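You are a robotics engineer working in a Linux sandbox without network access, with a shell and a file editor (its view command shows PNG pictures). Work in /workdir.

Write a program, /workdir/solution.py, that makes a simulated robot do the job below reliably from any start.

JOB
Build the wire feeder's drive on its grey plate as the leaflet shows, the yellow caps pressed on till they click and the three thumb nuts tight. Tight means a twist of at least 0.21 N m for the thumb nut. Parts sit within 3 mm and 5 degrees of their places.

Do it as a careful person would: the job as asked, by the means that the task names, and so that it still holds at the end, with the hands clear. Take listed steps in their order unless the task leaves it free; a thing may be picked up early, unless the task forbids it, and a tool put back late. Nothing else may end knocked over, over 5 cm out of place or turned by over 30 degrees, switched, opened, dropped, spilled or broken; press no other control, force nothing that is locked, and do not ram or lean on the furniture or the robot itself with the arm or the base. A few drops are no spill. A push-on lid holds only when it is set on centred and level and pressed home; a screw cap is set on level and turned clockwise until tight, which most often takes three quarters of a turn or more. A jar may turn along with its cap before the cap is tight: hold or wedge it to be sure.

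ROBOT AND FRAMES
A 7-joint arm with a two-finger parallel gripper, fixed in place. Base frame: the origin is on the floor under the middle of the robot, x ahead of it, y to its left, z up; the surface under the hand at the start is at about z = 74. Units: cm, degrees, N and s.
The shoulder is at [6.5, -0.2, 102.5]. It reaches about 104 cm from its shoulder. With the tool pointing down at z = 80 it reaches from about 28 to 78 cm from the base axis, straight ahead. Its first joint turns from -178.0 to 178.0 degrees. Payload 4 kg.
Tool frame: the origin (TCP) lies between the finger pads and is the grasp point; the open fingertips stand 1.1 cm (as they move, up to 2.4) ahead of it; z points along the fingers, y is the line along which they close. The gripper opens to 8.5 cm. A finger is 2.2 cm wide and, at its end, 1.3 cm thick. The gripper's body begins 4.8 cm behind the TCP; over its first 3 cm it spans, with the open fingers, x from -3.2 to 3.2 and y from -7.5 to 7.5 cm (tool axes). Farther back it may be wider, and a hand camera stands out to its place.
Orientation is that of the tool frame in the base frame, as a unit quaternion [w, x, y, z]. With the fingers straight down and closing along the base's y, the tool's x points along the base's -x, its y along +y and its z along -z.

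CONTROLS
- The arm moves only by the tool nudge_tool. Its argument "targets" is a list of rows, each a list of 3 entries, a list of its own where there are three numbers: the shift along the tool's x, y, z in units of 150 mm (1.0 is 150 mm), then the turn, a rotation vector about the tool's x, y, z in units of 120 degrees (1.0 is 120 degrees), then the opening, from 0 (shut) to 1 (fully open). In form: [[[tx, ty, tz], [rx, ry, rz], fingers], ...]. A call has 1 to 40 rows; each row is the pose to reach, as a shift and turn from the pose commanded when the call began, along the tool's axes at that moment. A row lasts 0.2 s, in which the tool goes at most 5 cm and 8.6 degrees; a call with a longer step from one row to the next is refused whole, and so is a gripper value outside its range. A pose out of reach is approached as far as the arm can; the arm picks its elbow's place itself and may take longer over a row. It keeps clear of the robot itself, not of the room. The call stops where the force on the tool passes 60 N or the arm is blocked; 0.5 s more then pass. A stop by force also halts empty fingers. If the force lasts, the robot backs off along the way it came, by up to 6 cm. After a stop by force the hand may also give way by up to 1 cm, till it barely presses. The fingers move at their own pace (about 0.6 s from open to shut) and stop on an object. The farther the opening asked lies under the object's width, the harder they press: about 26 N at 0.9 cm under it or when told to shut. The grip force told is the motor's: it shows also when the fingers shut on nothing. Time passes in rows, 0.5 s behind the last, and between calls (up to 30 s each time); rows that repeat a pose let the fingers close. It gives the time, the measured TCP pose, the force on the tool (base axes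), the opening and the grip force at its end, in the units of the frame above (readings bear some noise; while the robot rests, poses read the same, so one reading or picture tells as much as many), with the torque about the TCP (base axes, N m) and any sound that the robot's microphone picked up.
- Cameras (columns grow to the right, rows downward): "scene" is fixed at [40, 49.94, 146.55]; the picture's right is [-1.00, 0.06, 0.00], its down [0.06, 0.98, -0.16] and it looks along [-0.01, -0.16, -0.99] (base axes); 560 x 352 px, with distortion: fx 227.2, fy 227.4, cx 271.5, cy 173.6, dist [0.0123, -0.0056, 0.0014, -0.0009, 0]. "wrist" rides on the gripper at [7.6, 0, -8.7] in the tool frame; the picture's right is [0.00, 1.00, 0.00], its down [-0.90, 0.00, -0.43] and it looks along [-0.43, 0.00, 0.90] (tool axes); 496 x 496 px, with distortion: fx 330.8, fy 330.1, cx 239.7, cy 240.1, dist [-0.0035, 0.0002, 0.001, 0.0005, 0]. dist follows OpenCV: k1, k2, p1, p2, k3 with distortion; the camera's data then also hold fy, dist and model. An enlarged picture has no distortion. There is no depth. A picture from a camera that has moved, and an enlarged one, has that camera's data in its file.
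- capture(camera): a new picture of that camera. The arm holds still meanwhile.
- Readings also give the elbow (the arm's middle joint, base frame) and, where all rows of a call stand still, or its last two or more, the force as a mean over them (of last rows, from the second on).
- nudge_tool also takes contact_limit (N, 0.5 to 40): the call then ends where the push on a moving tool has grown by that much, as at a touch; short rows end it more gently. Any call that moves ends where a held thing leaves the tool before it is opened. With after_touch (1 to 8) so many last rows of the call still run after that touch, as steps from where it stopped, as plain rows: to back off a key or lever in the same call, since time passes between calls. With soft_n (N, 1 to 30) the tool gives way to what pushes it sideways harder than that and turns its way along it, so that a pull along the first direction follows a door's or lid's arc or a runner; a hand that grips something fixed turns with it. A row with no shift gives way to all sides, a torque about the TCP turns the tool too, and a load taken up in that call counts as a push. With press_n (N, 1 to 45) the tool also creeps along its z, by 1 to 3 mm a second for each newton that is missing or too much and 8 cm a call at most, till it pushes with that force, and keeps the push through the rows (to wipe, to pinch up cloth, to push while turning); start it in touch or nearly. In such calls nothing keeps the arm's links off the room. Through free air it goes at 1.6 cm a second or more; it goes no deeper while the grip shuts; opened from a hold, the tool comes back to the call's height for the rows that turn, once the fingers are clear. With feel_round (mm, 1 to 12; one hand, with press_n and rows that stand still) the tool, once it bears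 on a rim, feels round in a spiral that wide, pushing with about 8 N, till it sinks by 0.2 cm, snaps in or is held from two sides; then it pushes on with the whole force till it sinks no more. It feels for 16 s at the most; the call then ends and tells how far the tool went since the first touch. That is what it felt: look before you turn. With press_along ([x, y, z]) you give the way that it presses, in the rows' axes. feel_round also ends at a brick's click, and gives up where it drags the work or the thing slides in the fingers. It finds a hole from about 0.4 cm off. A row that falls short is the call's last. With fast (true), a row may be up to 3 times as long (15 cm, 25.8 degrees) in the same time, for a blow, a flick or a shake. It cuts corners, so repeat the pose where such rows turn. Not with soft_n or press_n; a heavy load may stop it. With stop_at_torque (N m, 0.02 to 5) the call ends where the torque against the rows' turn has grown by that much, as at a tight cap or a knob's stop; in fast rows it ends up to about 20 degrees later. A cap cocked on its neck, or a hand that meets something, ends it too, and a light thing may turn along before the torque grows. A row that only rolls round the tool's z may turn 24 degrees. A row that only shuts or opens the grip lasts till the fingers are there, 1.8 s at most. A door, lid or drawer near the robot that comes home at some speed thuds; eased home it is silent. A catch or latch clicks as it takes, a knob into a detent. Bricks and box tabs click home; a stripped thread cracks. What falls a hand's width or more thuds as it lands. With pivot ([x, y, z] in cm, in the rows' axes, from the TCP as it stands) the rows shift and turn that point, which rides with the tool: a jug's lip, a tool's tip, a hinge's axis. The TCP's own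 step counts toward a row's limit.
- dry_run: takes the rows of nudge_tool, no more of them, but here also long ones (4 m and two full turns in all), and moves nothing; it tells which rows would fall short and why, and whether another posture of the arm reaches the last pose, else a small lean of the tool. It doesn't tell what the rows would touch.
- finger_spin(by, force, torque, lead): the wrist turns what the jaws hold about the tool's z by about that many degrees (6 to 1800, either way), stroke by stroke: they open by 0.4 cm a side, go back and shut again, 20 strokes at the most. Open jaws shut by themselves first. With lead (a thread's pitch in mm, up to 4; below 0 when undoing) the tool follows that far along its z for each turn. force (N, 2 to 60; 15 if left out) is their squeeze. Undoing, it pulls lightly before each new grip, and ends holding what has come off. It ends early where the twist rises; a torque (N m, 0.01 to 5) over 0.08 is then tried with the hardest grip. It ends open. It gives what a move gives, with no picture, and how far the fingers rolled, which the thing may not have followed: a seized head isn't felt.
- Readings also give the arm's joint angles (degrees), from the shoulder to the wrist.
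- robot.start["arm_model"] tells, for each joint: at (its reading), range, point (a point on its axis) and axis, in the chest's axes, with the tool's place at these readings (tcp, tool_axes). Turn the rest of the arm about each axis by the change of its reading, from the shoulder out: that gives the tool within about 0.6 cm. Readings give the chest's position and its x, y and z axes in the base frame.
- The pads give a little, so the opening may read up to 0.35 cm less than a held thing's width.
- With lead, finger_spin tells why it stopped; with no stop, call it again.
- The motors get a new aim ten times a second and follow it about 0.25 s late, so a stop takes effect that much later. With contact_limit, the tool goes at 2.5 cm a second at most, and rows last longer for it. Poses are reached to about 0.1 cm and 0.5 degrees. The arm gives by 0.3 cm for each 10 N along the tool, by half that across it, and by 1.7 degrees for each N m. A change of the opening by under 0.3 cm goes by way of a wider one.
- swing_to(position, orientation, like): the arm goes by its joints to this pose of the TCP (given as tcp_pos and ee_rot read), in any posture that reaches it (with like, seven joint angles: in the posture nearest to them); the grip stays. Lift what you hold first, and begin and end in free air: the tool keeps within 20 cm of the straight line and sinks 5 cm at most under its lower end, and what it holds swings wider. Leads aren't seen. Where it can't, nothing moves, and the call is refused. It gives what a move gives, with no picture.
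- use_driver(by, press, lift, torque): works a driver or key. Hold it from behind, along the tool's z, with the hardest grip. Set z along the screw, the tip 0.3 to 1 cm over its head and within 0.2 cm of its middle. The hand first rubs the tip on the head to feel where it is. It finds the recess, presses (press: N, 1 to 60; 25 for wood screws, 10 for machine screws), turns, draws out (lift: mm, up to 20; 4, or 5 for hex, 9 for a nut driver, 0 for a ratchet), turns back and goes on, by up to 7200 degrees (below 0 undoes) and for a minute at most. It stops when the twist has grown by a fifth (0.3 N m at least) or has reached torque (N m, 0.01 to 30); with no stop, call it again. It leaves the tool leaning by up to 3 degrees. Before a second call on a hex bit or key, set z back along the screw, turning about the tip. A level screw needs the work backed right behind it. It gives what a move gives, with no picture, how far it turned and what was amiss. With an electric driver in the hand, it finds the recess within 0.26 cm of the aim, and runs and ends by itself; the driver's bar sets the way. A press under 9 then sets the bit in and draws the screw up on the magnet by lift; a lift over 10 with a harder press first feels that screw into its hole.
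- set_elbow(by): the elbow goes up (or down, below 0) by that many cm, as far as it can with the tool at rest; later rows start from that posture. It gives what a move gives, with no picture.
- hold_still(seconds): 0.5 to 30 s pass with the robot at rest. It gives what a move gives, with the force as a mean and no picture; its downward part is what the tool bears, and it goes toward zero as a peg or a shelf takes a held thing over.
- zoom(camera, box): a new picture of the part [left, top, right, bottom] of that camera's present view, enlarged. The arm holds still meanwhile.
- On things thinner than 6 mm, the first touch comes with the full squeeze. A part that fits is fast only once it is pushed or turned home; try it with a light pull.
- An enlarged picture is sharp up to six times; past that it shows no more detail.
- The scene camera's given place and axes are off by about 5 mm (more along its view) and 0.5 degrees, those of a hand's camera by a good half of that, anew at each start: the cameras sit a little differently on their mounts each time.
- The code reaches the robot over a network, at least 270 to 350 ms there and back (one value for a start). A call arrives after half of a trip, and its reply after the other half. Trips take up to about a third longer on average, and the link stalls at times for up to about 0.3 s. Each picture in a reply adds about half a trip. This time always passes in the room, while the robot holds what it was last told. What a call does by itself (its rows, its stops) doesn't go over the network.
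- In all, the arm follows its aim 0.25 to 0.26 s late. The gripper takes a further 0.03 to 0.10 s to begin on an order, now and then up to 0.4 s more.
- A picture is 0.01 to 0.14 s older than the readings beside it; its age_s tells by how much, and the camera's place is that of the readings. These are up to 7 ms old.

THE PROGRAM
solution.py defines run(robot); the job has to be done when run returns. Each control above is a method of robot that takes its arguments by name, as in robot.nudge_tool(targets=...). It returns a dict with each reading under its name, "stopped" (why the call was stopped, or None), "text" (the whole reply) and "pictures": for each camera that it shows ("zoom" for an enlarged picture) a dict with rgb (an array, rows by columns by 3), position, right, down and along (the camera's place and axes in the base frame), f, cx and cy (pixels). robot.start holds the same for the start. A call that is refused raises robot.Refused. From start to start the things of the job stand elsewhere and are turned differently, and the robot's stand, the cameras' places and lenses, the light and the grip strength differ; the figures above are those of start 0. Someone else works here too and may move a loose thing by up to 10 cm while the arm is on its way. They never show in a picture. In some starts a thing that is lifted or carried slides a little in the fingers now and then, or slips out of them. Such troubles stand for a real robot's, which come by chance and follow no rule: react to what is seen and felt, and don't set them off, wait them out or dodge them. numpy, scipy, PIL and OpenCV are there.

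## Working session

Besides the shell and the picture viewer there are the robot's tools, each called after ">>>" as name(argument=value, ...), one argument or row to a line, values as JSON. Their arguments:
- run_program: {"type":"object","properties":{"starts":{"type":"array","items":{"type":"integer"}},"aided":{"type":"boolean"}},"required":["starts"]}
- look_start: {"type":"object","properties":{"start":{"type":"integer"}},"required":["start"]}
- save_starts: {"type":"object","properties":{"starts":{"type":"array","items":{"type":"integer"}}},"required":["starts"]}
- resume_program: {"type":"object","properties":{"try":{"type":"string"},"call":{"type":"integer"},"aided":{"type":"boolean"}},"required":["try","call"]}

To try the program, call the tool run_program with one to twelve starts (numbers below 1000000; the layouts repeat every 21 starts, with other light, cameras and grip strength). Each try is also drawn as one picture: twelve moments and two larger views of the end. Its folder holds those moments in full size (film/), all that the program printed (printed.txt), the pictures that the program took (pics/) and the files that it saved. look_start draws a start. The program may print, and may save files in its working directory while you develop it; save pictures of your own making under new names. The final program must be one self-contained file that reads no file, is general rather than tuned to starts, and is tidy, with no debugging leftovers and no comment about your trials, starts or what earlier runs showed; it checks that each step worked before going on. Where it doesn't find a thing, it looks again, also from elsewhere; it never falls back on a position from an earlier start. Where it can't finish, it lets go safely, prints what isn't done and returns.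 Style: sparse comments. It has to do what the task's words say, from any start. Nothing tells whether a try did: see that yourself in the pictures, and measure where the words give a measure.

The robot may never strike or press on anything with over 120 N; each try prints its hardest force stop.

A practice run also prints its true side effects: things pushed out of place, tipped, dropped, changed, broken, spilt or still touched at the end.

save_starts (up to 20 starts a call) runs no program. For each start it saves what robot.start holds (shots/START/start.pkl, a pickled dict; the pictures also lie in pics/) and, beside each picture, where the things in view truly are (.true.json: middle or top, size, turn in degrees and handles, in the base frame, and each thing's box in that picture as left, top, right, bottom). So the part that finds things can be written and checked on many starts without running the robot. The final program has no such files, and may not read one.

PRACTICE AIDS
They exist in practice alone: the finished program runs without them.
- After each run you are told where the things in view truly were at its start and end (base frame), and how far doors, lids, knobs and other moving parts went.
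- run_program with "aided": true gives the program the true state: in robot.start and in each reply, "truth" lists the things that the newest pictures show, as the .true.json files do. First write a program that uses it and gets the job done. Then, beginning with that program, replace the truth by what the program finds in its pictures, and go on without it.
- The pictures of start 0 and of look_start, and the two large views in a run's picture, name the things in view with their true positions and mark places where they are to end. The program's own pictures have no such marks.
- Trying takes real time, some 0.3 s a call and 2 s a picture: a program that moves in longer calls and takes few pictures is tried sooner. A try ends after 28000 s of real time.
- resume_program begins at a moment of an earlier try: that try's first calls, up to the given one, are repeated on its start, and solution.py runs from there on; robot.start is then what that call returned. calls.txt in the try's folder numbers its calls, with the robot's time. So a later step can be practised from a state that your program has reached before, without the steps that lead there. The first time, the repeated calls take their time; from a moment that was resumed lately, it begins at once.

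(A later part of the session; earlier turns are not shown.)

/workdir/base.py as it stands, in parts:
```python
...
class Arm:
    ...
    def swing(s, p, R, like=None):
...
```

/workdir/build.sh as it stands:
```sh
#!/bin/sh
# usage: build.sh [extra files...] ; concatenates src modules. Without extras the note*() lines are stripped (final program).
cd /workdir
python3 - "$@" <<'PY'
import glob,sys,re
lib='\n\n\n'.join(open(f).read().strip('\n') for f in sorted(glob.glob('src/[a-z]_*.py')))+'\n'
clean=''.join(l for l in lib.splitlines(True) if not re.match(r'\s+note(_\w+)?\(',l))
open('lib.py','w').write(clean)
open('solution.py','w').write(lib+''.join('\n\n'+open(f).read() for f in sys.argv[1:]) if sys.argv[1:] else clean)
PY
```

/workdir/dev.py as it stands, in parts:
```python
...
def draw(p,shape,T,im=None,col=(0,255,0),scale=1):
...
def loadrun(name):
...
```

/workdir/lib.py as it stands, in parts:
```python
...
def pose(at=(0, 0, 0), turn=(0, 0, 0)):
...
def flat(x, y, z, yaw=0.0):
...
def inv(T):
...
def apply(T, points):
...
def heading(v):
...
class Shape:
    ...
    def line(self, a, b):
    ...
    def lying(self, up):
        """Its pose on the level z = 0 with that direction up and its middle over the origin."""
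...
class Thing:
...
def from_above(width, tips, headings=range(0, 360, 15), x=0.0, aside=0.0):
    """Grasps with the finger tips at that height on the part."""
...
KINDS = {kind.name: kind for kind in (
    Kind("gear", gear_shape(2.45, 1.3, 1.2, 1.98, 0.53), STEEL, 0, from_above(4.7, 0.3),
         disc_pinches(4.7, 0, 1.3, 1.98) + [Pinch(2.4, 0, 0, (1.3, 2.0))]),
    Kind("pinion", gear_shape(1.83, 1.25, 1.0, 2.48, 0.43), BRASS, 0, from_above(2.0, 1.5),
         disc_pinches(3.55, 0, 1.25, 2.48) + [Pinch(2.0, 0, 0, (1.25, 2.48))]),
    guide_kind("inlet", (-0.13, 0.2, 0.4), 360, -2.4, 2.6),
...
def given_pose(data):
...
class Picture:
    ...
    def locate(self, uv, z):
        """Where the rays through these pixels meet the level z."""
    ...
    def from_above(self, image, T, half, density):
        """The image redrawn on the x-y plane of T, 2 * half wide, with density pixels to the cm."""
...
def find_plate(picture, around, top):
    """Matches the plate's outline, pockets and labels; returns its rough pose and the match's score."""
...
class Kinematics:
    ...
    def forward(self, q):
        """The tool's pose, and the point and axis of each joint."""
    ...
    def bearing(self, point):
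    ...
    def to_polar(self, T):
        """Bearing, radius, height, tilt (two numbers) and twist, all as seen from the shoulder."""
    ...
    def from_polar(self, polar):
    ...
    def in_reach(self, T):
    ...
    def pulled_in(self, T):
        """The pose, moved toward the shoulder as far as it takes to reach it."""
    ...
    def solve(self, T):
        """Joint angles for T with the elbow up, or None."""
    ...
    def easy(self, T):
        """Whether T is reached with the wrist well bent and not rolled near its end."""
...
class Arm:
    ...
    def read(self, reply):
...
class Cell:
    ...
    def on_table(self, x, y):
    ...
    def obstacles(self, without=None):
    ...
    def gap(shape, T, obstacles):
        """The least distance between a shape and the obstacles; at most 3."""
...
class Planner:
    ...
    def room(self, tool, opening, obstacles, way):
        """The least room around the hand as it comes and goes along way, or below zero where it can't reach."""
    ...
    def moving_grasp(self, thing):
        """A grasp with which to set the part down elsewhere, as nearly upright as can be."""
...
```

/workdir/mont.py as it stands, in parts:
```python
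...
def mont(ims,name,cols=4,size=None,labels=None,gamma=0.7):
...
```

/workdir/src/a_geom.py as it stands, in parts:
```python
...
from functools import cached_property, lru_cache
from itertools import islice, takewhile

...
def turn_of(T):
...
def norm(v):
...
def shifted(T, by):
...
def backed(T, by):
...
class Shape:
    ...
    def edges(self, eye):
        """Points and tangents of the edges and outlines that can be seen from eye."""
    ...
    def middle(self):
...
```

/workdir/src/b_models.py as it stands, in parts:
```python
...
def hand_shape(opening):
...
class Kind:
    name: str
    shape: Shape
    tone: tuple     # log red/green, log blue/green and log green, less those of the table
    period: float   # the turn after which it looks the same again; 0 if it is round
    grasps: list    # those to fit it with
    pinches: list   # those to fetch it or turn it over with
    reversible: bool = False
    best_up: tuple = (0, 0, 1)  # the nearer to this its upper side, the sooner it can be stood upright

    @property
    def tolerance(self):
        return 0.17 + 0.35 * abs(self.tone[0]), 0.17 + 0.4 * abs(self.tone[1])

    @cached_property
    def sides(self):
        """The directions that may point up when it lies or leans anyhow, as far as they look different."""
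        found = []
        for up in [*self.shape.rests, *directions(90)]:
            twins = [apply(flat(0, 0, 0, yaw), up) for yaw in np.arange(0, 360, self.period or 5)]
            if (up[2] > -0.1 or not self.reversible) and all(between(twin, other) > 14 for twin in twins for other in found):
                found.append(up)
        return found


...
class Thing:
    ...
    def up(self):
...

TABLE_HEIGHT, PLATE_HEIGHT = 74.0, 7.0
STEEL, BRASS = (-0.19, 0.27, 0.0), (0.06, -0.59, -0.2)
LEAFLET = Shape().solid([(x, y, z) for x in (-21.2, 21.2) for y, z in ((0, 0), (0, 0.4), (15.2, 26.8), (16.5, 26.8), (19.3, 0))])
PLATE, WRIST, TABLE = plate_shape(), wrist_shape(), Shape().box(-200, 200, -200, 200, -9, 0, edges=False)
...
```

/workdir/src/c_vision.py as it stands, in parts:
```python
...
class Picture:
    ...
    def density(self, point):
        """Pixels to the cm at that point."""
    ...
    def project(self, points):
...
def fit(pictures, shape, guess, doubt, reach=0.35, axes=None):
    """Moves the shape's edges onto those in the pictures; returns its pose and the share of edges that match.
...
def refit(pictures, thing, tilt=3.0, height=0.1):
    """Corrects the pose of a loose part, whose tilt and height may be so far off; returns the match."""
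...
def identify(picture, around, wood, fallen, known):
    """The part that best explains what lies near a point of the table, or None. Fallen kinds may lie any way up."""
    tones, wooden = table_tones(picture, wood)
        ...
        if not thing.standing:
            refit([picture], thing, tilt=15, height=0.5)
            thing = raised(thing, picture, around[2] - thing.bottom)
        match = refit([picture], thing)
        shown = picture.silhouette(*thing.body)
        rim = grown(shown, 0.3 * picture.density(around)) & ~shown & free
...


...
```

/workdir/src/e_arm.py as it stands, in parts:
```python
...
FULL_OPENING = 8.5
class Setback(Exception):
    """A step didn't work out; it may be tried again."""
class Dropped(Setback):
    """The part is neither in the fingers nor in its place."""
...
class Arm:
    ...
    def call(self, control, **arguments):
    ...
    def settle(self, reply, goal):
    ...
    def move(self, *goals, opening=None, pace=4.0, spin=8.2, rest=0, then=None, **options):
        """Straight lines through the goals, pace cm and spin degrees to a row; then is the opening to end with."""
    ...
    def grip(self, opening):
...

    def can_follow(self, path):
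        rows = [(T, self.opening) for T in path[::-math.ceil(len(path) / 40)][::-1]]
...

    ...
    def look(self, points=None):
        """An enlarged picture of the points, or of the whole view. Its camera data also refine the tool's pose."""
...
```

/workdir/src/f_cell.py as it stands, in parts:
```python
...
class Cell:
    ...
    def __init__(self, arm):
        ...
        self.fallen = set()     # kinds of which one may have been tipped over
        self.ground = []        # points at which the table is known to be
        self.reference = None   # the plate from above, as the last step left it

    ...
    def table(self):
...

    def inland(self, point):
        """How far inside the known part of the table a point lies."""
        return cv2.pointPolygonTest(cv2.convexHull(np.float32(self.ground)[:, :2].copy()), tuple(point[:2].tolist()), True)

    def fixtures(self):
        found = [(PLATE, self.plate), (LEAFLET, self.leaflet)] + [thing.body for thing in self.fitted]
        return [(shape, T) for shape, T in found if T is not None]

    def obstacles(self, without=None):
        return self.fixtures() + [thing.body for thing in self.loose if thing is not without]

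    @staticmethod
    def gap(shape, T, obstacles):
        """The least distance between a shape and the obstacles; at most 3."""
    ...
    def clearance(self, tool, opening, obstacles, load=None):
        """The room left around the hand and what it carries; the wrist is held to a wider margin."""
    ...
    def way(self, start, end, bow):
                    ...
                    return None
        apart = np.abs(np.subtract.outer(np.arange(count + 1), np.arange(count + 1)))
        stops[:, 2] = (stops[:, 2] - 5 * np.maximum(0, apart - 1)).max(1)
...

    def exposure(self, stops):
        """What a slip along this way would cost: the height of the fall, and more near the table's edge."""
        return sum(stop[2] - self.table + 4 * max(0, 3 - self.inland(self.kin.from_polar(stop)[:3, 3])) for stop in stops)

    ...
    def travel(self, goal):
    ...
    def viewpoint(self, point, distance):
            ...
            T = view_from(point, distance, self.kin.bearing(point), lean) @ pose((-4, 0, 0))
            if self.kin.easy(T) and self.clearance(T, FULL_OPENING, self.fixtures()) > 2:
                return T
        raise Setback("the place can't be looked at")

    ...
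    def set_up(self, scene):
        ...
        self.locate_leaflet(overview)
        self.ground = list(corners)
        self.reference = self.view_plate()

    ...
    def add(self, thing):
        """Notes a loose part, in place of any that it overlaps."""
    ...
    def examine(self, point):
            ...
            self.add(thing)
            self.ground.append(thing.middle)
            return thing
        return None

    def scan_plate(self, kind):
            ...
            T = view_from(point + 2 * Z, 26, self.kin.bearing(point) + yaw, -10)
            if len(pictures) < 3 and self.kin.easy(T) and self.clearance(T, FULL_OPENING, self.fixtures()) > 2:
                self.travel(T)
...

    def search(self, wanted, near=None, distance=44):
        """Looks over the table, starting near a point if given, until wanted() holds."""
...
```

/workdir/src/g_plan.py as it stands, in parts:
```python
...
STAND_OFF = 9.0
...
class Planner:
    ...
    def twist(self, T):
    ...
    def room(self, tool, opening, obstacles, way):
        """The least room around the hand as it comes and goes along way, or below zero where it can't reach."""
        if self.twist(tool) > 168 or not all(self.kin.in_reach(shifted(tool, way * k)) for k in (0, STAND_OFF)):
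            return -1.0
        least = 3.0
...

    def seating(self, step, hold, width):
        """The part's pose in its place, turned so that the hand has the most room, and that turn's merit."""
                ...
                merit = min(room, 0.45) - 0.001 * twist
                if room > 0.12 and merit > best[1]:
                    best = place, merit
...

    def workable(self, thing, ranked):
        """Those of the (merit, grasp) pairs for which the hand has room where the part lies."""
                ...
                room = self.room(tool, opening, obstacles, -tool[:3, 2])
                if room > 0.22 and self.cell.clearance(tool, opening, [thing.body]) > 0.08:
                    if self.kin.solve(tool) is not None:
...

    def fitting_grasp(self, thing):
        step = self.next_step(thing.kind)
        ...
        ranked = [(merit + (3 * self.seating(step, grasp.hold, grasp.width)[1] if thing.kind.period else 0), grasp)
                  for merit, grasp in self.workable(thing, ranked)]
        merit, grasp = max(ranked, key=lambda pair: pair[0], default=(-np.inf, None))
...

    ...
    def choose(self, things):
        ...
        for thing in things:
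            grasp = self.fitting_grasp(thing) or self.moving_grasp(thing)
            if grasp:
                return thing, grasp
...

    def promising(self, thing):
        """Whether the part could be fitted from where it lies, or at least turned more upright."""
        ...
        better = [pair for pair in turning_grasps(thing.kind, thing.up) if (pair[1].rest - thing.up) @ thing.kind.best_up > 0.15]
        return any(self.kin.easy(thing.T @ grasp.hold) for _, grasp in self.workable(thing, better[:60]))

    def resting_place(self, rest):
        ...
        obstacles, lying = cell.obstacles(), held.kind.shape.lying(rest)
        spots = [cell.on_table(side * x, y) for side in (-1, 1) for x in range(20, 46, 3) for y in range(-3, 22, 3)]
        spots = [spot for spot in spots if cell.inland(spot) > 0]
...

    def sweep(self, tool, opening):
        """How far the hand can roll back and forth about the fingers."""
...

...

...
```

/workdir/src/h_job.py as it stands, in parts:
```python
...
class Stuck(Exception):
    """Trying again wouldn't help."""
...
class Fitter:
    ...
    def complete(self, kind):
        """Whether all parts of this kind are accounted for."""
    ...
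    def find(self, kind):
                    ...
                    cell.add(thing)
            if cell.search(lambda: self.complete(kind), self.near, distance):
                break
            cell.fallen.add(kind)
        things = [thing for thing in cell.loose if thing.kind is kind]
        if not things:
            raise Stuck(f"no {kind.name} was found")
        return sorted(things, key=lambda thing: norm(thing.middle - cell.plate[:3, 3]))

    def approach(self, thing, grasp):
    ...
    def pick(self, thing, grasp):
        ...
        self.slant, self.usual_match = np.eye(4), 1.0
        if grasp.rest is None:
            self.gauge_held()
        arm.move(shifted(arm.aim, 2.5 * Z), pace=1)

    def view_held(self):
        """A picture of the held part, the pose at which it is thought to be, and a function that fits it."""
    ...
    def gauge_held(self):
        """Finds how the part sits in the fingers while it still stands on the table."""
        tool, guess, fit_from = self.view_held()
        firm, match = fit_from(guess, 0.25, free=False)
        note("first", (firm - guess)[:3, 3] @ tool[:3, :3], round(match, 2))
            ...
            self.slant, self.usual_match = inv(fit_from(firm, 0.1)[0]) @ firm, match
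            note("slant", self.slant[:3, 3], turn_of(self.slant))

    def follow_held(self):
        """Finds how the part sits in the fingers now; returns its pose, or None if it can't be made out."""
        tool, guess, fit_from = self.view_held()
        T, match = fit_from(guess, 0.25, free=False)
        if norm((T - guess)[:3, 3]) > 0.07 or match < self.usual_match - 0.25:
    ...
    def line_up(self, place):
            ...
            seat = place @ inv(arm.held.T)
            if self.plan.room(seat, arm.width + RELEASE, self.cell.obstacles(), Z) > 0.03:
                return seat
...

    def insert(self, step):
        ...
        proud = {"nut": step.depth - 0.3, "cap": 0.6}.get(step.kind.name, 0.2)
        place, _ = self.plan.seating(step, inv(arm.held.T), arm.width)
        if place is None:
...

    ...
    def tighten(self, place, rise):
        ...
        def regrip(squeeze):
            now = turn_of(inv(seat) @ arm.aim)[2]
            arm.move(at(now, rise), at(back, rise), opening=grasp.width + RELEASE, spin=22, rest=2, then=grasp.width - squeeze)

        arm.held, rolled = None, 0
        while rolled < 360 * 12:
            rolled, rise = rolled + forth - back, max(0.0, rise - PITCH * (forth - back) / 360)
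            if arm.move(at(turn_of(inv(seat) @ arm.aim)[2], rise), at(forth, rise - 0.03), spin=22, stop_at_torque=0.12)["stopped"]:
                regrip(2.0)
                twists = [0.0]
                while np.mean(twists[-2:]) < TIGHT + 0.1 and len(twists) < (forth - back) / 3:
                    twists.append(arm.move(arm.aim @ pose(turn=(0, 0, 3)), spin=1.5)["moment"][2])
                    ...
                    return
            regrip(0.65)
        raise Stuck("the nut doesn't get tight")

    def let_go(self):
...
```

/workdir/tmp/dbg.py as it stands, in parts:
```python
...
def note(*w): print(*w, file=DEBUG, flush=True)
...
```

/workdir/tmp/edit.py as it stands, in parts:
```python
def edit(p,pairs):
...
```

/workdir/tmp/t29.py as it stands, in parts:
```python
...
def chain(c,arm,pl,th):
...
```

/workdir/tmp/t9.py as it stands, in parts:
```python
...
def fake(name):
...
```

```bash
cd /workdir; cat > tmp/t43.py <<'EOF'
exec(open('/workdir/dev.py').read())
ims=[];lab=[]
for s in range(20):
    st=pickle.load(open(f'shots/{s}/start.pkl','rb')); sc=st['pictures']['scene']
    p=Picture(sc,given_pose(sc)); kin=Kinematics(st)
    plate,_=find_plate(p,p.locate([p.K[:2,2]],81)[0],81)
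    T=plate@pose((0,5,-7))@np.diag([1.,-1,-1,1])
    im=p.from_above(p.rgb,T,85,2.0)
    im=np.ascontiguousarray(im[60:280])
    for x in (-62,62): cv2.line(im,(170+2*x,0),(170+2*x,400),(255,0,0),1)
    for y in (-15,45): cv2.line(im,(0,110-2*(y-5)),(400,110-2*(y-5)),(255,0,0),1)
    ims.append(im); lab.append(f"{s}")
    print(s,plate[:2,3].round(1),round(heading(plate[:3,0])),'shoulder in plate frame',apply(inv(plate),kin.shoulder)[:2].round(1))
mont(ims,'tmp/a.png',cols=5,size=340,labels=lab,gamma=0.7)
EOF
python3 tmp/t43.py
```

```text
0 [31.7 34. ] -46 shoulder in plate frame [  6.6 -42.1]
1 [36.1 37.2] -44 shoulder in plate frame [  4.2 -47.7]
2 [42.3 38.1] -44 shoulder in plate frame [  0.3 -52.7]
3 [53.5 10.7] -46 shoulder in plate frame [-25.4 -41.6]
4 [39.2 32.7] -44 shoulder in plate frame [ -1.1 -46.6]
5 [45.8 33. ] -44 shoulder in plate frame [ -5.7 -51.4]
6 [39.7 40.6] -44 shoulder in plate frame [  4.  -52.6]
7 [32.  40.8] -46 shoulder in plate frame [ 11.3 -47.1]
8 [46.8  0.8] -90 shoulder in plate frame [  0.8 -40.8]
9 [42.  36.6] -44 shoulder in plate frame [ -0.5 -51.3]
10 [56.6  2. ] -90 shoulder in plate frame [  2.  -50.6]
11 [39.5 33.2] -46 shoulder in plate frame [  0.6 -47.2]
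12 [46.3 33.9] -46 shoulder in plate frame [ -3.6 -52.5]
13 [38.5 40.3] -44 shoulder in plate frame [  4.7 -51.5]
14 [35.9 44.4] -46 shoulder in plate frame [ 11.2 -52.4]
15 [46.1 11.7] -90 shoulder in plate frame [ 11.7 -40.1]
16 [35.6 37.5] -46 shoulder in plate frame [  6.4 -47.3]
17 [55.9 10.9] -90 shoulder in plate frame [ 10.9 -49.9]
18 [34.8 37.3] -44 shoulder in plate frame [  5.2 -46.9]
19 [39.1 40.2] -46 shoulder in plate frame [  5.9 -51.7]
```

View /workdir/tmp/a.png

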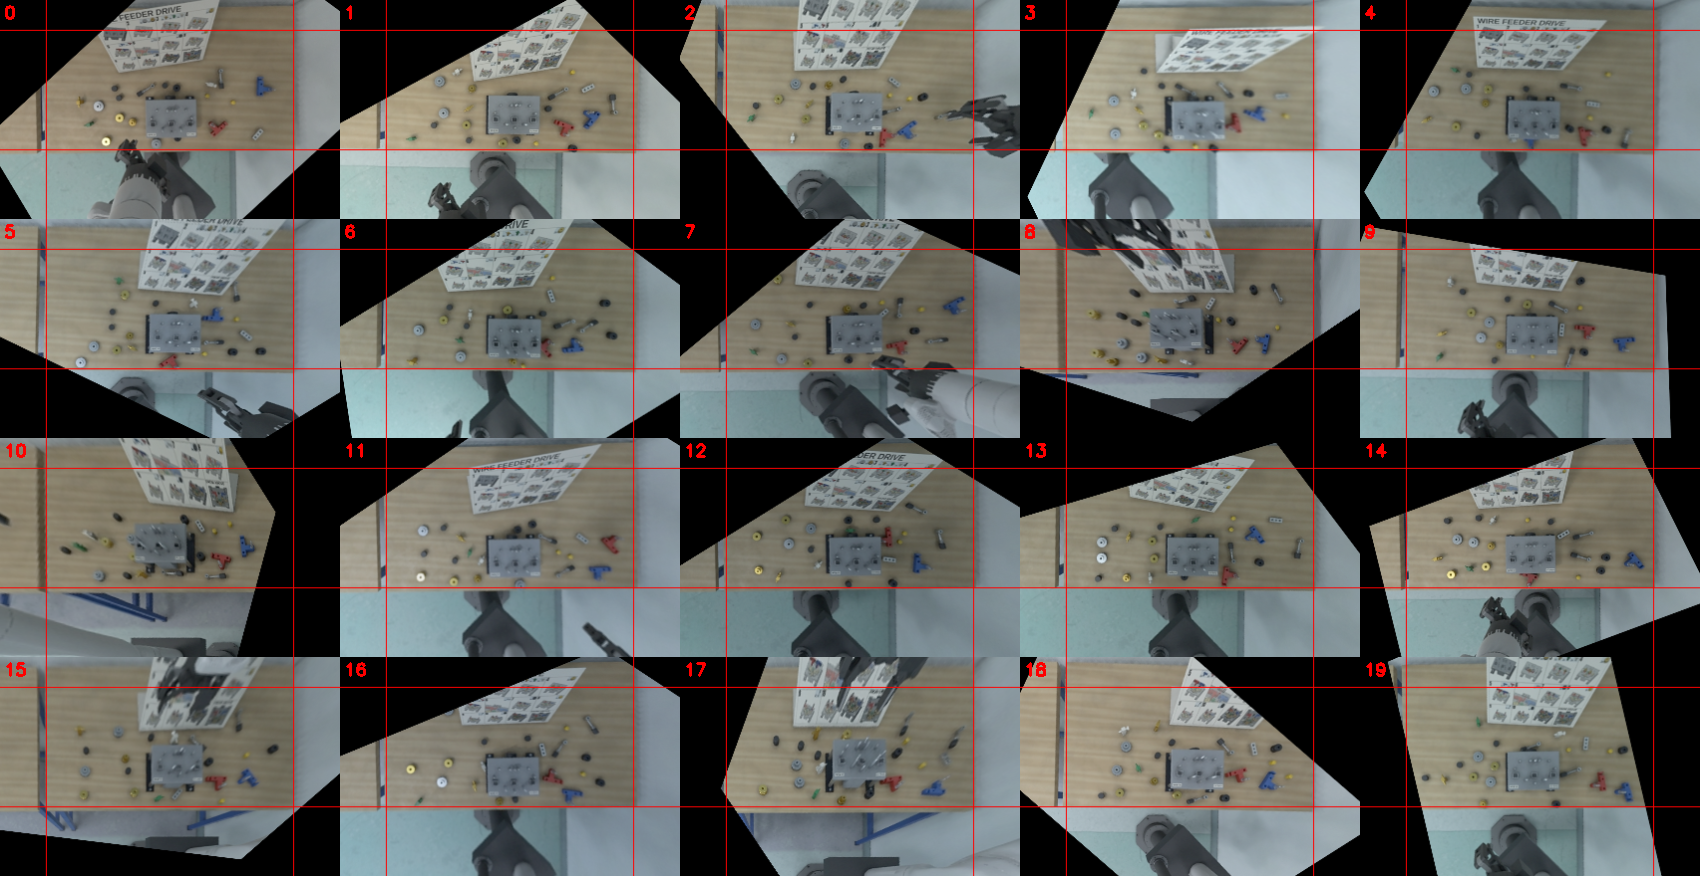

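```bash
cd /workdir; head -12 runs/023_start28/debug.txt | cut -c1-210; echo; head -4 runs/020_start15/debug.txt | cut -c1-170; python3 - <<'EOF'
import pickle,numpy as np
for s in range(20):
    st=pickle.load(open(f'/workdir/shots/{s}/start.pkl','rb'))
    print(s,np.round(st['joint angles']).astype(int).tolist(),np.round(st['tcp_pos']).tolist())
print(st['arm_model']['range'])
EOF
for s in 23 27; do grep -B12 "no room for the hand to fit" runs/023_start$s/debug.txt | grep -v "^   " | cut -c1-170; done
```

```text
   [2 9.6] nudge_tool {'targets': 27} tcp [37.97, 26.21, 114.91] F [0.0, -0.3, 0.1] w 8.51 q [-78, -3, -110, 89, -6, 71, -47]  
   [3 13.0] nudge_tool {'targets': 13} tcp [30.85, 38.2, 115.75] F [-0.1, -0.7, 0.2] w 8.51 q [-67, -3, -118, 91, -6, 61, 7]  
   [4 14.2] set_elbow {'by': 20} tcp [30.87, 38.18, 115.76] F [0.0, 0.0, 0.2] w 8.51 q [-67, -3, -118, 91, -6, 61, 7]  {'out of reach, approached as far as the arm can': 'row 1'}
   [7 22.0] nudge_tool {'targets': 12} tcp [28.32, 50.45, 95.07] F [-0.5, 1.4, -0.4] w 8.51 q [-100, -40, -149, 71, -20, 75, -4]  
   [8 23.4] set_elbow {'by': 20} tcp [28.38, 50.4, 95.05] F [0.3, -0.4, -0.4] w 8.51 q [-104, -39, -157, 71, -15, 73, -8]  {'out of reach, approached as far as the arm can': 'row 1'}
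   [11 28.5] nudge_tool {'targets': 17} tcp [30.66, 44.32, 95.0] F [-1.2, -0.1, -0.7] w 8.51 q [-104, -34, -151, 82, -17, 69, 80]  
   [12 30.0] set_elbow {'by': 20} tcp [30.67, 44.32, 95.0] F [-0.1, 0.1, -0.2] w 8.51 q [-110, -32, -160, 82, -11, 68, 76]  {'out of reach, approached as far as the arm can': 'row 1'}
   [15 34.7] nudge_tool {'targets': 15} tcp [41.06, 37.67, 95.03] F [0.7, -0.1, 0.4] w 8.51 q [-110, -38, -134, 79, -28, 74, 23]  
   [16 36.7] set_elbow {'by': 20} tcp [41.06, 37.67, 95.05] F [0.0, -0.6, -0.5] w 8.51 q [-125, -33, -162, 80, -10, 68, 9]  {'out of reach, approached as far as the arm can': 'row 1'}
   [19 41.9] nudge_tool {'targets': 17} tcp [35.1, 40.04, 95.0] F [0.1, -0.1, -0.6] w 8.51 q [-100, -37, -130, 84, -29, 72, -62]  
   [20 43.9] set_elbow {'by': 20} tcp [35.08, 40.0, 94.98] F [0.3, 0.6, 0.4] w 8.51 q [-116, -31, -160, 84, -11, 67, -77]  {'out of reach, approached as far as the arm can': 'row 1'}
   [23 51.2] nudge_tool {'targets': 19} tcp [31.67, 40.14, 105.03] F [0.7, 0.9, 0.3] w 8.51 q [-102, -15, -149, 92, -12, 61, 13]  

   [2 9.2] nudge_tool {'targets': 30} tcp [44.1, 10.59, 115.8] F [-0.3, -0.1, -0.5] w 8.52 q [11, -8, -3, 99, -1, 62, 1]  
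   [5 16.2] nudge_tool {'targets': 13} tcp [50.56, 20.15, 94.24] F [-1.1, 0.2, 0.5] w 8.52 q [21, 30, -5, 87, 3, 64, -26]  
   [8 21.4] nudge_tool {'targets': 17} tcp [47.93, 14.12, 94.34] F [0.3, 0.3, -0.2] w 8.52 q [1, 26, -25, 96, 12, 61, 50]  
   [11 26.4] nudge_tool {'targets': 15} tcp [50.53, 2.01, 94.36] F [0.0, -0.7, -0.7] w 8.52 q [0, 24, -4, 95, 2, 61, -4]  
0 [63, 16, -2, 80, 1, 83, 114] [24.0, 39.0, 108.0]
1 [92, 9, -1, 91, 0, 81, 88] [5.0, 37.0, 108.0]
2 [-3, 25, -44, 78, 17, 84, 139] [46.0, 19.0, 107.0]
3 [-15, 13, 27, 77, -6, 91, -139] [40.0, -23.0, 113.0]
4 [25, 2, -9, 90, 0, 89, 146] [33.0, 18.0, 113.0]
5 [44, 2, 0, 90, 0, 88, 136] [30.0, 23.0, 113.0]
6 [73, 19, -5, 84, 2, 78, 102] [16.0, 43.0, 105.0]
7 [70, 12, 0, 87, 0, 81, 110] [20.0, 37.0, 108.0]
8 [-2, 27, 35, 75, -15, 83, -145] [51.0, -19.0, 105.0]
9 [66, 11, -1, 81, 0, 88, 113] [22.0, 36.0, 112.0]
10 [19, 14, -18, 80, 4, 87, 143] [40.0, 22.0, 111.0]
11 [17, 13, -18, 79, 4, 89, 145] [40.0, 21.0, 112.0]
12 [52, 3, -3, 88, 0, 88, 125] [25.0, 28.0, 113.0]
13 [91, 20, -15, 83, 5, 78, 73] [-3.0, 44.0, 105.0]
14 [67, 17, -1, 81, 0, 82, 112] [22.0, 40.0, 107.0]
15 [18, 28, -21, 72, 10, 83, 141] [48.0, 26.0, 105.0]
16 [18, 13, 37, 84, -8, 85, -161] [45.0, -7.0, 110.0]
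17 [30, 26, -11, 72, 5, 82, 139] [46.0, 30.0, 105.0]
18 [0, 29, -39, 65, 18, 92, 146] [52.0, 17.0, 110.0]
19 [81, 7, -2, 88, 0, 86, 98] [11.0, 36.0, 111.0]
[[-175.0, 175.0], [-126.0, 126.0], [-175.0, 175.0], [2.0, 145.0], [-175.0, 175.0], [-117.0, 117.0], [-175.0, 175.0]]
placed [ 0.028 -0.017 -0.096] [-0.114 -0.445 -0.022] 0.95
=== STEP lever 1452.9
grasp lever [74.017  7.907 74.149] 0 None 1.8 3.4 [  6.385  68.763  77.889  -0.     -0.    -43.35 ]
close look [0.074 0.062 0.   ] [ 0.     0.    -0.102] 0.94
width 1.75 1.8
first [ 0.059 -0.011  0.003] 0.89
slant [-0.002  0.003  0.005] [ 0.053  0.151 -0.011]
SETBACK there is no room for the hand to fit the lever
placed [ 0.056 -0.02  -0.089] [ 0.338 -0.547 -1.04 ] 0.95
=== STEP lever 1334.2
grasp lever [66.2   20.157 73.997] 0 None 1.8 3.4 [ 18.266  63.789  77.737   0.     -0.    -42.651]
close look [0.063 0.051 0.   ] [0.    0.    0.078] 0.88
width 1.76 1.8
first [-0.027 -0.007  0.004] 0.78
slant [ 0.009 -0.01   0.08 ] [-0.467 -0.399 -0.004]
SETBACK there is no room for the hand to fit the lever
```

```bash
cd /workdir; cat tmp/t9.py; cat tmp/t29.py; cat tmp/t8.py; cat tmp/ev.py
```

```text
exec(open('/workdir/dev.py').read())
import types
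def fake(name):
    d=pickle.load(open(f'/workdir/runs/{name}/log.pkl','rb'))
    arm=types.SimpleNamespace(kin=Kinematics(d['start']),aim=np.eye(4),held=None,width=0,opening=8.5,joints=np.zeros(7),can_follow=lambda p:True)
    c=Cell(arm); c.plate,c.leaflet=d['plate'],d['leaflet']; c.loose=[Thing(KINDS[k],T) for k,T in d.get('first') or d['loose']]
    c.loose=[t for t in c.loose if c.gap(*t.body,c.fixtures())>-2]
    for t in c.loose:
        if t.tilt<1: t.T=flat(*t.T[:3,3],heading(t.T[:3,0]))
    c.ground=[t.middle for t in c.loose]
    return d,arm,c,Planner(c)
if __name__=='__main__':
  for name in sys.argv[1:]:
    d,arm,c,pl=fake(name); print(name,len(c.loose),c.kin.solve(c.viewpoint(apply(c.plate,(0,2,0)),36))); T0=time.time()
    for step in STEPS:
        t0=time.time()
        ths=sorted((t for t in c.loose if t.kind is step.kind),key=lambda t:norm(t.middle-c.plate[:3,3]))
        try: th,g=pl.choose(ths)
        except Setback as e: print('  NO GRASP',e,c.kin.to_polar(ths[0].T)[:2],(inv(c.plate)@ths[0].T)[:3,3]); c.loose.remove(ths[0]); c.fitted.append(Thing(step.kind,c.plate@step.place)); continue
        c.loose.remove(th); s='' if c.kin.easy(th.T@g.hold) else 'HARD %s'%c.kin.solve(th.T@g.hold).round()
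        if g.rest is not None:
            arm.held=Thing(th.kind,inv(g.hold)); arm.width=g.width; arm.aim=th.T@g.hold; s+=' FETCH %s %s w%s %s'%(th.kind.name,c.kin.to_polar(arm.aim).round(0),g.width,g.rest)
            th=Thing(th.kind,pl.resting_place(g.rest)); arm.held=None; g=pl.fitting_grasp(th); s+=' -> %s'%(inv(c.plate)@th.T)[:2,3]
            if g is None: print('  NO 2nd GRASP',step.kind.name,s); continue
        place,merit=pl.seating(step,g.hold,g.width)
        arm.held=Thing(th.kind,inv(g.hold)); arm.opening=max(0,g.width-1.3); arm.aim=shifted(th.T@g.hold,2.5*Z); arm.joints[6]=c.kin.to_polar(arm.aim)[5]
        t1=time.time(); path=c.route(shifted(place@g.hold,(step.depth+2.5)*Z)); t2=time.time(); arm.held=None
        if 'HARD' in s or place is None or len(sys.argv)==2: print('  ',step.kind.name,s,'seat',(round(heading((inv(c.plate)@place@g.hold)[:3,0])),round(pl.room(place@g.hold,g.width+RELEASE,c.obstacles(),Z),2)),round(t1-t0,1),round(t2-t1,1),[round((T@inv(g.hold))[2,3]-74) for T in path[1:]] if len(sys.argv)==2 else '')
        c.fitted.append(Thing(step.kind,c.plate@step.place))
    print('   time',round(time.time()-T0))
exec(open('/workdir/tmp/t9.py').read().split("if __name__")[0])
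def chain(c,arm,pl,th):
    s=''
    for n in range(5):
        c.loose=[t for t in c.loose if t.kind is not th.kind]+[th]
        if pl.fitting_grasp(th): return s+'OK'
        g=pl.moving_grasp(th)
        if not g: return s+'NOGRASP'
        c.loose.remove(th); arm.held=Thing(th.kind,inv(g.hold)); arm.width=g.width; arm.aim=th.T@g.hold
        th=Thing(th.kind,pl.resting_place(g.rest)); arm.held=None
        if th.kind.reversible and th.tilt>179: th.T=shifted(th.T@pose(turn=(0,180,0)),0*Z); th.T[2,3]=c.table
        s+='%s>%d '%(g.width,round(th.tilt))
    return s+'LOOP'
if __name__=='__main__':
  d,arm,c,pl=fake('020_start3'); c.loose=[]; rng=np.random.default_rng(0)
  for nm in sys.argv[1:]:
    kind=KINDS[nm]; seen=[]
    c.fitted=[Thing(s.kind,c.plate@s.place) for s in takewhile(lambda s:s.kind is not kind,STEPS)]
    for up in kind.shape.rests[1:]:
        if not kind.period and any(abs(up[2]-z)<.1 for z in seen) or kind.reversible and up[2]<-.9: continue
        seen.append(up[2]); out=[]
        for k in range(3):
            t0=time.time(); th=Thing(kind,flat(*c.on_table(rng.choice([-1,1])*rng.uniform(18,35),rng.uniform(-8,10)),rng.uniform(0,360))@kind.shape.lying(up)); c.loose=[]
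            out.append(chain(c,arm,pl,th)+' %ds'%(time.time()-t0))
        print(nm,up.round(1),out,flush=True)
exec(open('/workdir/dev.py').read())
FALLEN=set(KINDS.values()) if len(sys.argv)>1 else set()
ims=[];lab=[]
for s in (2,3,6,8,12,15):
    P,pics=load9(s)
    S=[p for p in pics if p.tag=='survey']; p=S[3]
    g=np.array([(x,y,-7) for x in range(-50,51,2) for y in range(-12,20,2) if abs(x)>15])
    uv=p.project(apply(P,g)); uv=uv[p.inside(uv)].astype(int); uv=uv[~p.silhouette(hand_shape(8.5),p.tool)[uv[:,1],uv[:,0]]]
    wood=np.median(p.tones[uv[:,1],uv[:,0],:2],0)
    L,sc=find_leaflet(p,P,wood); print(s,wood,(inv(P)@L)[:3,3],turn_of(inv(P)@L)[2],sc)
    for p in pics:
        if p.tag!='part': continue
        t=min(p.truth,key=lambda t:norm(p.project(np.array(t['centre']))-248)); k=NAMES[t['name']]
        t0=time.time()
        p.others=[(PLATE,P),(LEAFLET,L)]; p.opening=8.5; th=identify(p,np.array([t['centre'][0]+.3,t['centre'][1]-.3,P[2,3]-7]),wood,FALLEN,[])
        if th is None: print('  NONE',k,getattr(p,'notes',0)); ims.append(p.rgb); lab.append('NONE'); continue
        print('  ','' if k in th.kind.name else 'WRONG',k,(th.middle-t['centre'])[:2].round(2),round(wrap(heading(th.T[:3,0])-t['yaw'],th.kind.period or 1e-9),1),round(time.time()-t0,2)) if k not in th.kind.name or norm((th.middle-t['centre'])[:2])>.2 or abs(wrap(heading(th.T[:3,0])-t['yaw'],th.kind.period or 1e-9))>2 else 0
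        if s in (3,12): ims.append(draw(p,th.kind.shape,th.T)); lab.append(th.kind.name)
mont(ims,'tmp/a.png',cols=8,size=245,labels=lab,gamma=0.8)
import sys,re,glob
W=int(sys.argv[2]) if len(sys.argv)>2 else 130
for d in sorted(glob.glob(f'runs/{sys.argv[1]}*')):
    L=[l.rstrip() for l in open(d+'/debug.txt')]
    steps=sum(l.startswith('===') for l in L)
    print('##',d,'steps',steps,open(d+'/printed.txt').read().strip()[:90].replace('\n',' '))
    step='';last=None;n=0;out=[]
    for l in L:
        m=re.match(r'   \[(\d+) ',l)
        if m: n=m.group(1)
        elif l.startswith('==='): step=l[9:].rsplit(' ',1)[0]; out=[]
        elif l.startswith('survey') and not l.startswith('survey 20'): print('  ',l)
        elif l.startswith(('DROPPED','SETBACK','FELT','TESTDROP','SECOND','ERROR','ON PLATE [')) and 'test drop' not in l or l.startswith('grasp') and not re.search(r'\] 0 ',l):
            l=re.sub(r'(\.\d)\d+',r'\1',l); l=re.sub(r' +',' ',l).replace('slipped out of the fingers','')
            if l!=last: print('  ',n,step,'|',l[:W])
            last=l
        elif l.startswith('SLID'):
            v=[float(x) for x in re.findall(r'-?\d+\.\d*',l)]
            if max(map(abs,v[5:8]))>0.5 or max(map(abs,v[8:11]))>6: print('  ',n,step,'|',re.sub(r' +',' ',re.sub(r'(\.\d\d)\d+',r'\1',l))[:W])
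```

```bash
cd /workdir; nproc; free -g | head -2; cat > tmp/t44.py <<'EOF'
exec(open('/workdir/tmp/t9.py').read().split("if __name__")[0])
d,arm,c,pl=fake('024_start3')
kind=KINDS['gear']; kind.best_up=(0,0,-1)
c.loose=[Thing(KINDS[k],T) for k,T in d['loose']]
l=[l for l in d['log'] if l.get('kind')=='gear' and l['n']==239][0]
th=Thing(kind,l['T']); g=pl.moving_grasp(th); print(g.rest,g.width,c.kin.to_polar(th.T@g.hold))
arm.held=Thing(kind,inv(g.hold)); arm.width=g.width; arm.aim=th.T@g.hold
held=arm.held; lying=kind.shape.lying(g.rest); obstacles=c.obstacles()
from collections import Counter
C=Counter()
for spot in [c.on_table(side * x, y) for side in (-1, 1) for x in range(20, 46, 3) for y in range(-3, 22, 3)]:
    ahead = c.kin.bearing(spot) - heading((lying @ inv(held.T))[:3, 0])
    for yaw in range(-180,180,45):
        t=Thing(kind,flat(*spot,ahead+yaw)@lying); tool=t.T@inv(held.T)
        a=c.gap(*t.body,obstacles)>1.5; b=a and c.kin.easy(tool); e=b and pl.room(tool,arm.width+1.2,obstacles,Z)>.8
        C[(yaw,a,b,e,a and c.kin.solve(tool) is not None)]+=1
for k in sorted(C): print(k,C[k])
print(c.kin.to_polar(tool))
EOF
python3 tmp/t44.py
```

```text
2
               total        used        free      shared  buff/cache   available
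Mem:               3           0           3           0           0           3
[ 0. -0. -1.] 4.7 [ 53.937  39.608  77.706  29.923   0.654 -96.143]
(-180, np.False_, np.False_, np.False_, np.False_) 110
(-180, np.True_, False, False, False) 52
(-135, np.False_, np.False_, np.False_, np.False_) 110
(-135, np.True_, False, False, False) 43
(-135, np.True_, np.False_, np.False_, True) 9
(-90, np.False_, np.False_, np.False_, np.False_) 110
(-90, True, False, False, False) 16
(-90, np.True_, np.False_, np.False_, True) 12
(-90, np.True_, np.True_, np.False_, True) 16
(-90, np.True_, np.True_, np.True_, True) 8
(-45, np.False_, np.False_, np.False_, np.False_) 110
(-45, np.True_, False, False, False) 24
(-45, np.True_, np.False_, np.False_, True) 15
(-45, True, np.True_, np.False_, True) 12
(-45, True, np.True_, np.True_, True) 1
(0, np.False_, np.False_, np.False_, np.False_) 110
(0, np.True_, False, False, False) 18
(0, True, np.False_, np.False_, True) 34
(45, np.False_, np.False_, np.False_, np.False_) 110
(45, np.True_, False, False, False) 25
(45, np.True_, np.False_, np.False_, True) 14
(45, True, np.True_, np.False_, True) 12
(45, True, np.True_, np.True_, True) 1
(90, np.False_, np.False_, np.False_, np.False_) 110
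(90, True, False, False, False) 16
(90, np.True_, np.False_, np.False_, True) 12
(90, np.True_, np.True_, np.False_, True) 23
(90, np.True_, np.True_, np.True_, True) 1
(135, np.False_, np.False_, np.False_, np.False_) 110
(135, np.True_, False, False, False) 43
(135, np.True_, np.False_, np.False_, True) 9
[ -2.912  93.822  76.399  42.796  43.683 135.588]
```

```bash
cd /workdir; cp -r src tmp/src_v3; cat > tmp/e1.py <<'EOF'
exec(open('/workdir/tmp/edit.py').read())
edit('b_models.py',[
("TABLE_HEIGHT, PLATE_HEIGHT = 74.0, 7.0\n","TABLE_HEIGHT, PLATE_HEIGHT = 74.0, 7.0\nOPEN_EDGES, WALLS = (-63.0, -16.5), (63.5, 57.0)    # the bench's bounds in x and y of the plate's frame\n"),
("""    @property
    def body(self):
        return self.kind.shape, self.T
""","""    @property
    def body(self):
        return self.kind.shape, self.T

    @property
    def overturned(self):
        return Thing(self.kind, self.T @ pose(2 * self.kind.shape.middle[2] * Z, (0, 180, 0)))
"""),
])
edit('e_arm.py',[
("""    def can_follow(self, path):""","""    def swing(self, goal):
        \"\"\"Goes by the joints, into the posture with the elbow up.\"\"\"
        x, y, z, w = Rotation.from_matrix(goal[:3, :3]).as_quat().tolist()
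        self.settle(self.call("swing_to", position=goal[:3, 3].tolist(), orientation=[w, x, y, z],
                              like=self.kin.solve(goal).tolist()), goal)

    def can_follow(self, path):"""),
])
edit('f_cell.py',[
("        self.ground = []        # points at which the table is known to be\n",""),
(("    def inland(self, point):","    def fixtures(self):"),'''    def inland(self, point):
        """How far a point lies from the bench's open edges."""
        return (apply(inv(self.plate), point)[:2] - OPEN_EDGES).min()

    def off_walls(self, tool):
        corners = np.vstack([WRIST.corners, hand_shape(FULL_OPENING).corners])
        return self.plate is None or (apply(inv(self.plate) @ tool, corners)[:, :2] < WALLS).all()

    def free_at(self, tool):
        """Whether the open hand can stand there with room to spare."""
        return self.kin.easy(tool) and self.off_walls(tool) and self.clearance(tool, FULL_OPENING, self.fixtures()) > 2

'''),
("""        apart = np.abs(np.subtract""","""        if not all(self.off_walls(self.kin.pulled_in(self.kin.from_polar(stop))) for stop in stops[2:-2]):
            return None
        apart = np.abs(np.subtract"""),
("4 * max(0, 3 - self.inland(","3 * max(0, 10 - self.inland("),
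("if self.kin.easy(T) and self.clearance(T, FULL_OPENING, self.fixtures()) > 2:\n                return T","if self.free_at(T):\n                return T"),
("if len(pictures) < 3 and self.kin.easy(T) and self.clearance(T, FULL_OPENING, self.fixtures()) > 2:","if len(pictures) < 3 and self.free_at(T):"),
("""                continue
            self.travel(T)
            picture = self.arm.look()""","""                continue
            try:
                self.arm.swing(T)
            except Setback:
                self.travel(T)
            picture = self.arm.look()"""),
("        self.ground = list(corners)\n",""),
("            self.ground.append(thing.middle)\n",""),
])
edit('g_plan.py',[
("""        if self.twist(tool) > 168 or not all(self.kin.in_reach(shifted(tool, way * k)) for k in (0, STAND_OFF)):
            return -1.0""","""        ends = tool, shifted(tool, way * STAND_OFF)
        if self.twist(tool) > 168 or not all(self.kin.in_reach(end) and self.cell.off_walls(end) for end in ends):
            return -1.0"""),
("def seating(self, step, hold, width):","def seating(self, step, hold, width, margin=0.12):"),
("if room > 0.12 and merit > best[1]:","if room > margin and merit > best[1]:"),
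("def workable(self, thing, ranked):","def workable(self, thing, ranked, margin=0.22):"),
("if room > 0.22 and self.cell","if room > margin and self.cell"),
("def fitting_grasp(self, thing):","def fitting_grasp(self, thing, margin=0.22):"),
("in self.workable(thing, ranked)]","in self.workable(thing, ranked, margin)]"),
("grasp = self.fitting_grasp(thing)\n            return grasp is not None","grasp = self.fitting_grasp(thing, 0.7)\n            return grasp is not None"),
("self.workable(thing, better[:60]))","self.workable(thing, better[:60], 1.0))"),
(("        spots = [cell.on_table(side * x, y)","    def sweep("),'''        spots = [cell.on_table(side * x, y) for side in (-1, 1) for x in range(20, 49, 3) for y in range(-3, 25, 3)]
        spots.sort(key=lambda spot: norm(spot - arm.aim[:3, 3]) + 3 * abs(norm((spot - self.kin.shoulder)[:2]) - 53))

        def places(margin, step):
            for spot in spots:
                ahead = self.kin.bearing(spot) - heading((lying @ inv(held.T))[:3, 0])
                for yaw in sorted(range(-135, 136, step), key=abs):
                    thing = Thing(held.kind, flat(*spot, ahead + yaw) @ lying)
                    tool = thing.T @ inv(held.T)
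                    if (cell.gap(*thing.body, obstacles) > margin and self.room(tool, arm.width + 1.2, obstacles, Z) > 0.8
                            and self.kin.easy(tool)):
                        yield thing

        possible = None
        for thing in islice(chain(places(2.9, 45), places(1.2, 15)), 60):
            if self.promising(thing):
                return thing.T
            possible = possible or thing
        if not possible:
            raise Setback("no room to set the part down")
        return possible.T

'''),
])
edit('a_geom.py',[("import islice, takewhile","import chain, islice, takewhile")])
edit('c_vision.py',[
("""            refit([picture], thing, tilt=15, height=0.5)
""","""            refit([picture], thing, tilt=15, height=0.5)
            if thing.tilt < 20:
                continue
"""),
])
edit('h_job.py',[
("""            if cell.search(lambda: self.complete(kind), self.near, distance):
                break
            cell.fallen.add(kind)
        things = [thing for thing in cell.loose if thing.kind is kind]
        if not things:
            raise Stuck(f"no {kind.name} was found")
        return sorted(things, key=lambda thing: norm(thing.middle - cell.plate[:3, 3]))
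""","""            if not cell.search(lambda: self.complete(kind), self.near, distance):
                cell.fallen.add(kind)
            things = [thing for thing in cell.loose if thing.kind is kind]
            if things:
                return sorted(things, key=lambda thing: norm(thing.middle - cell.plate[:3, 3]))
        raise Stuck(f"no {kind.name} was found")
"""),
("""        if grasp.rest is None:
            self.gauge_held()
""","""        if grasp.rest is None and not self.gauge_held():
            arm.held = None
            arm.grip(grasp.opening)
            arm.move(backed(tool, 4))
            cell.add(thing.overturned)
            raise Setback(f"the {thing.kind.name} lies upside down")
"""),
('''        """Finds how the part sits in the fingers while it still stands on the table."""
        tool, guess, fit_from = self.view_held()
''','''        """Finds how the part sits in the fingers while it still stands on the table; returns whether it is upright."""
        kind, (tool, guess, fit_from) = self.arm.held.kind, self.view_held()
'''),
("""            note("slant", self.slant[:3, 3], turn_of(self.slant))
""","""            note("slant", self.slant[:3, 3], turn_of(self.slant))
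        if kind.period or kind.reversible or kind not in self.cell.fallen:
            return True
        note("overturned", fit_from(Thing(kind, guess).overturned.T, 0.25, free=False)[1])
        return fit_from(Thing(kind, guess).overturned.T, 0.25, free=False)[1] < match + 0.1
"""),
("self.plan.seating(step, inv(arm.held.T), arm.width)","self.plan.seating(step, inv(arm.held.T), arm.width, 0.03)"),
("self.cell.obstacles(), Z) > 0.03:","self.cell.obstacles(), Z) > 0:"),
("""rest=2, then=grasp.width - squeeze)

        arm.held, rolled = None, 0
        while rolled < 360 * 12:
""","""rest=2, then=grasp.width - squeeze)
            if arm.width < grasp.width - 0.4:
                raise Dropped("the nut has come off its thread")

        arm.move(place @ flat(0, 0, -0.04, -forth) @ inv(place) @ arm.aim, stop_at_torque=0.12)
        arm.held, rolled = None, 0
        while rolled < 360 * 12:
            regrip(0.65)
"""),
("""                    return
            regrip(0.65)
""","""                    return
"""),
])
EOF
python3 tmp/e1.py; ./build.sh tmp/dbg.py; sed -i 's/^    c.ground=.*$//' tmp/t9.py; cat > tmp/t45.py <<'EOF'
exec(open('/workdir/dev.py').read())
d=pickle.load(open('/workdir/runs/024_start6/log.pkl','rb'))
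kin=Kinematics(d['start'])
T=kin.forward(np.array([-19,86,-54,37,3,91,96.]))[0]; T[:3,3]=(64.58,15.52,80.63)
print(apply(inv(d['plate'])@T,WRIST.corners).max(0))
# inverted nut and gear, pinion overlays
ims=[];lab=[]
for s in (3,6):
    d,pics=loadrun(f'024_start{s}')
    for p in pics:
        if 'tag' in p.l and p.l['tag'][0] in ('nut','pinion'):
            kind=KINDS[p.l['tag'][0]]; th=Thing(kind,p.l['real']); 
            m=fit([p],kind.shape,th.T,(0.5,0.5,.001,.01,.01,.01),.5); u=fit([p],kind.shape,Thing(kind,m[0]).overturned.T,(0.5,0.5,.001,.01,.01,.01),.5)
            uv=p.project(Thing(kind,m[0]).middle).astype(int); r=int(3*p.density(th.middle)); 
            crop=lambda im,s=1: im[max(0,(uv[1]-r)*s):(uv[1]+r)*s,max(0,(uv[0]-r)*s):(uv[0]+r)*s]
            ims.append(crop(draw(p,kind.shape,m[0],scale=2),2)); lab.append(f"{p.l['tag']} {m[1]:.2f} {u[1]:.2f}")
mont(ims,'tmp/a.png',cols=5,size=330,labels=lab,gamma=0.6)
EOF
python3 tmp/t45.py
```

```text
[64.783  3.759 23.881]Traceback (most recent call last):
  File "/workdir/tmp/t45.py", line 17, in <module>
    mont(ims,'tmp/a.png',cols=5,size=330,labels=lab,gamma=0.6)
    ~~~~^^^^^^^^^^^^^^^^^^^^^^^^^^^^^^^^^^^^^^^^^^^^^^^^^^^^^^
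  File "/workdir/mont.py", line 11, in mont
    cv2.imwrite(name,np.vstack([np.hstack(out[k:k+cols]) for k in range(0,len(out),cols)])[:,:,::-1])
                                ~~~~~~~~~^^^^^^^^^^^^^^^
    return _nx.concatenate(arrs, 1, dtype=dtype, casting=casting)
           ~~~~~~~~~~~~~~~^^^^^^^^^^^^^^^^^^^^^^^^^^^^^^^^^^^^^^^
ValueError: all the input array dimensions except for the concatenation axis must match exactly, but along dimension 0, the array at index 0 has size 330 and the array at index 3 has size 334
```

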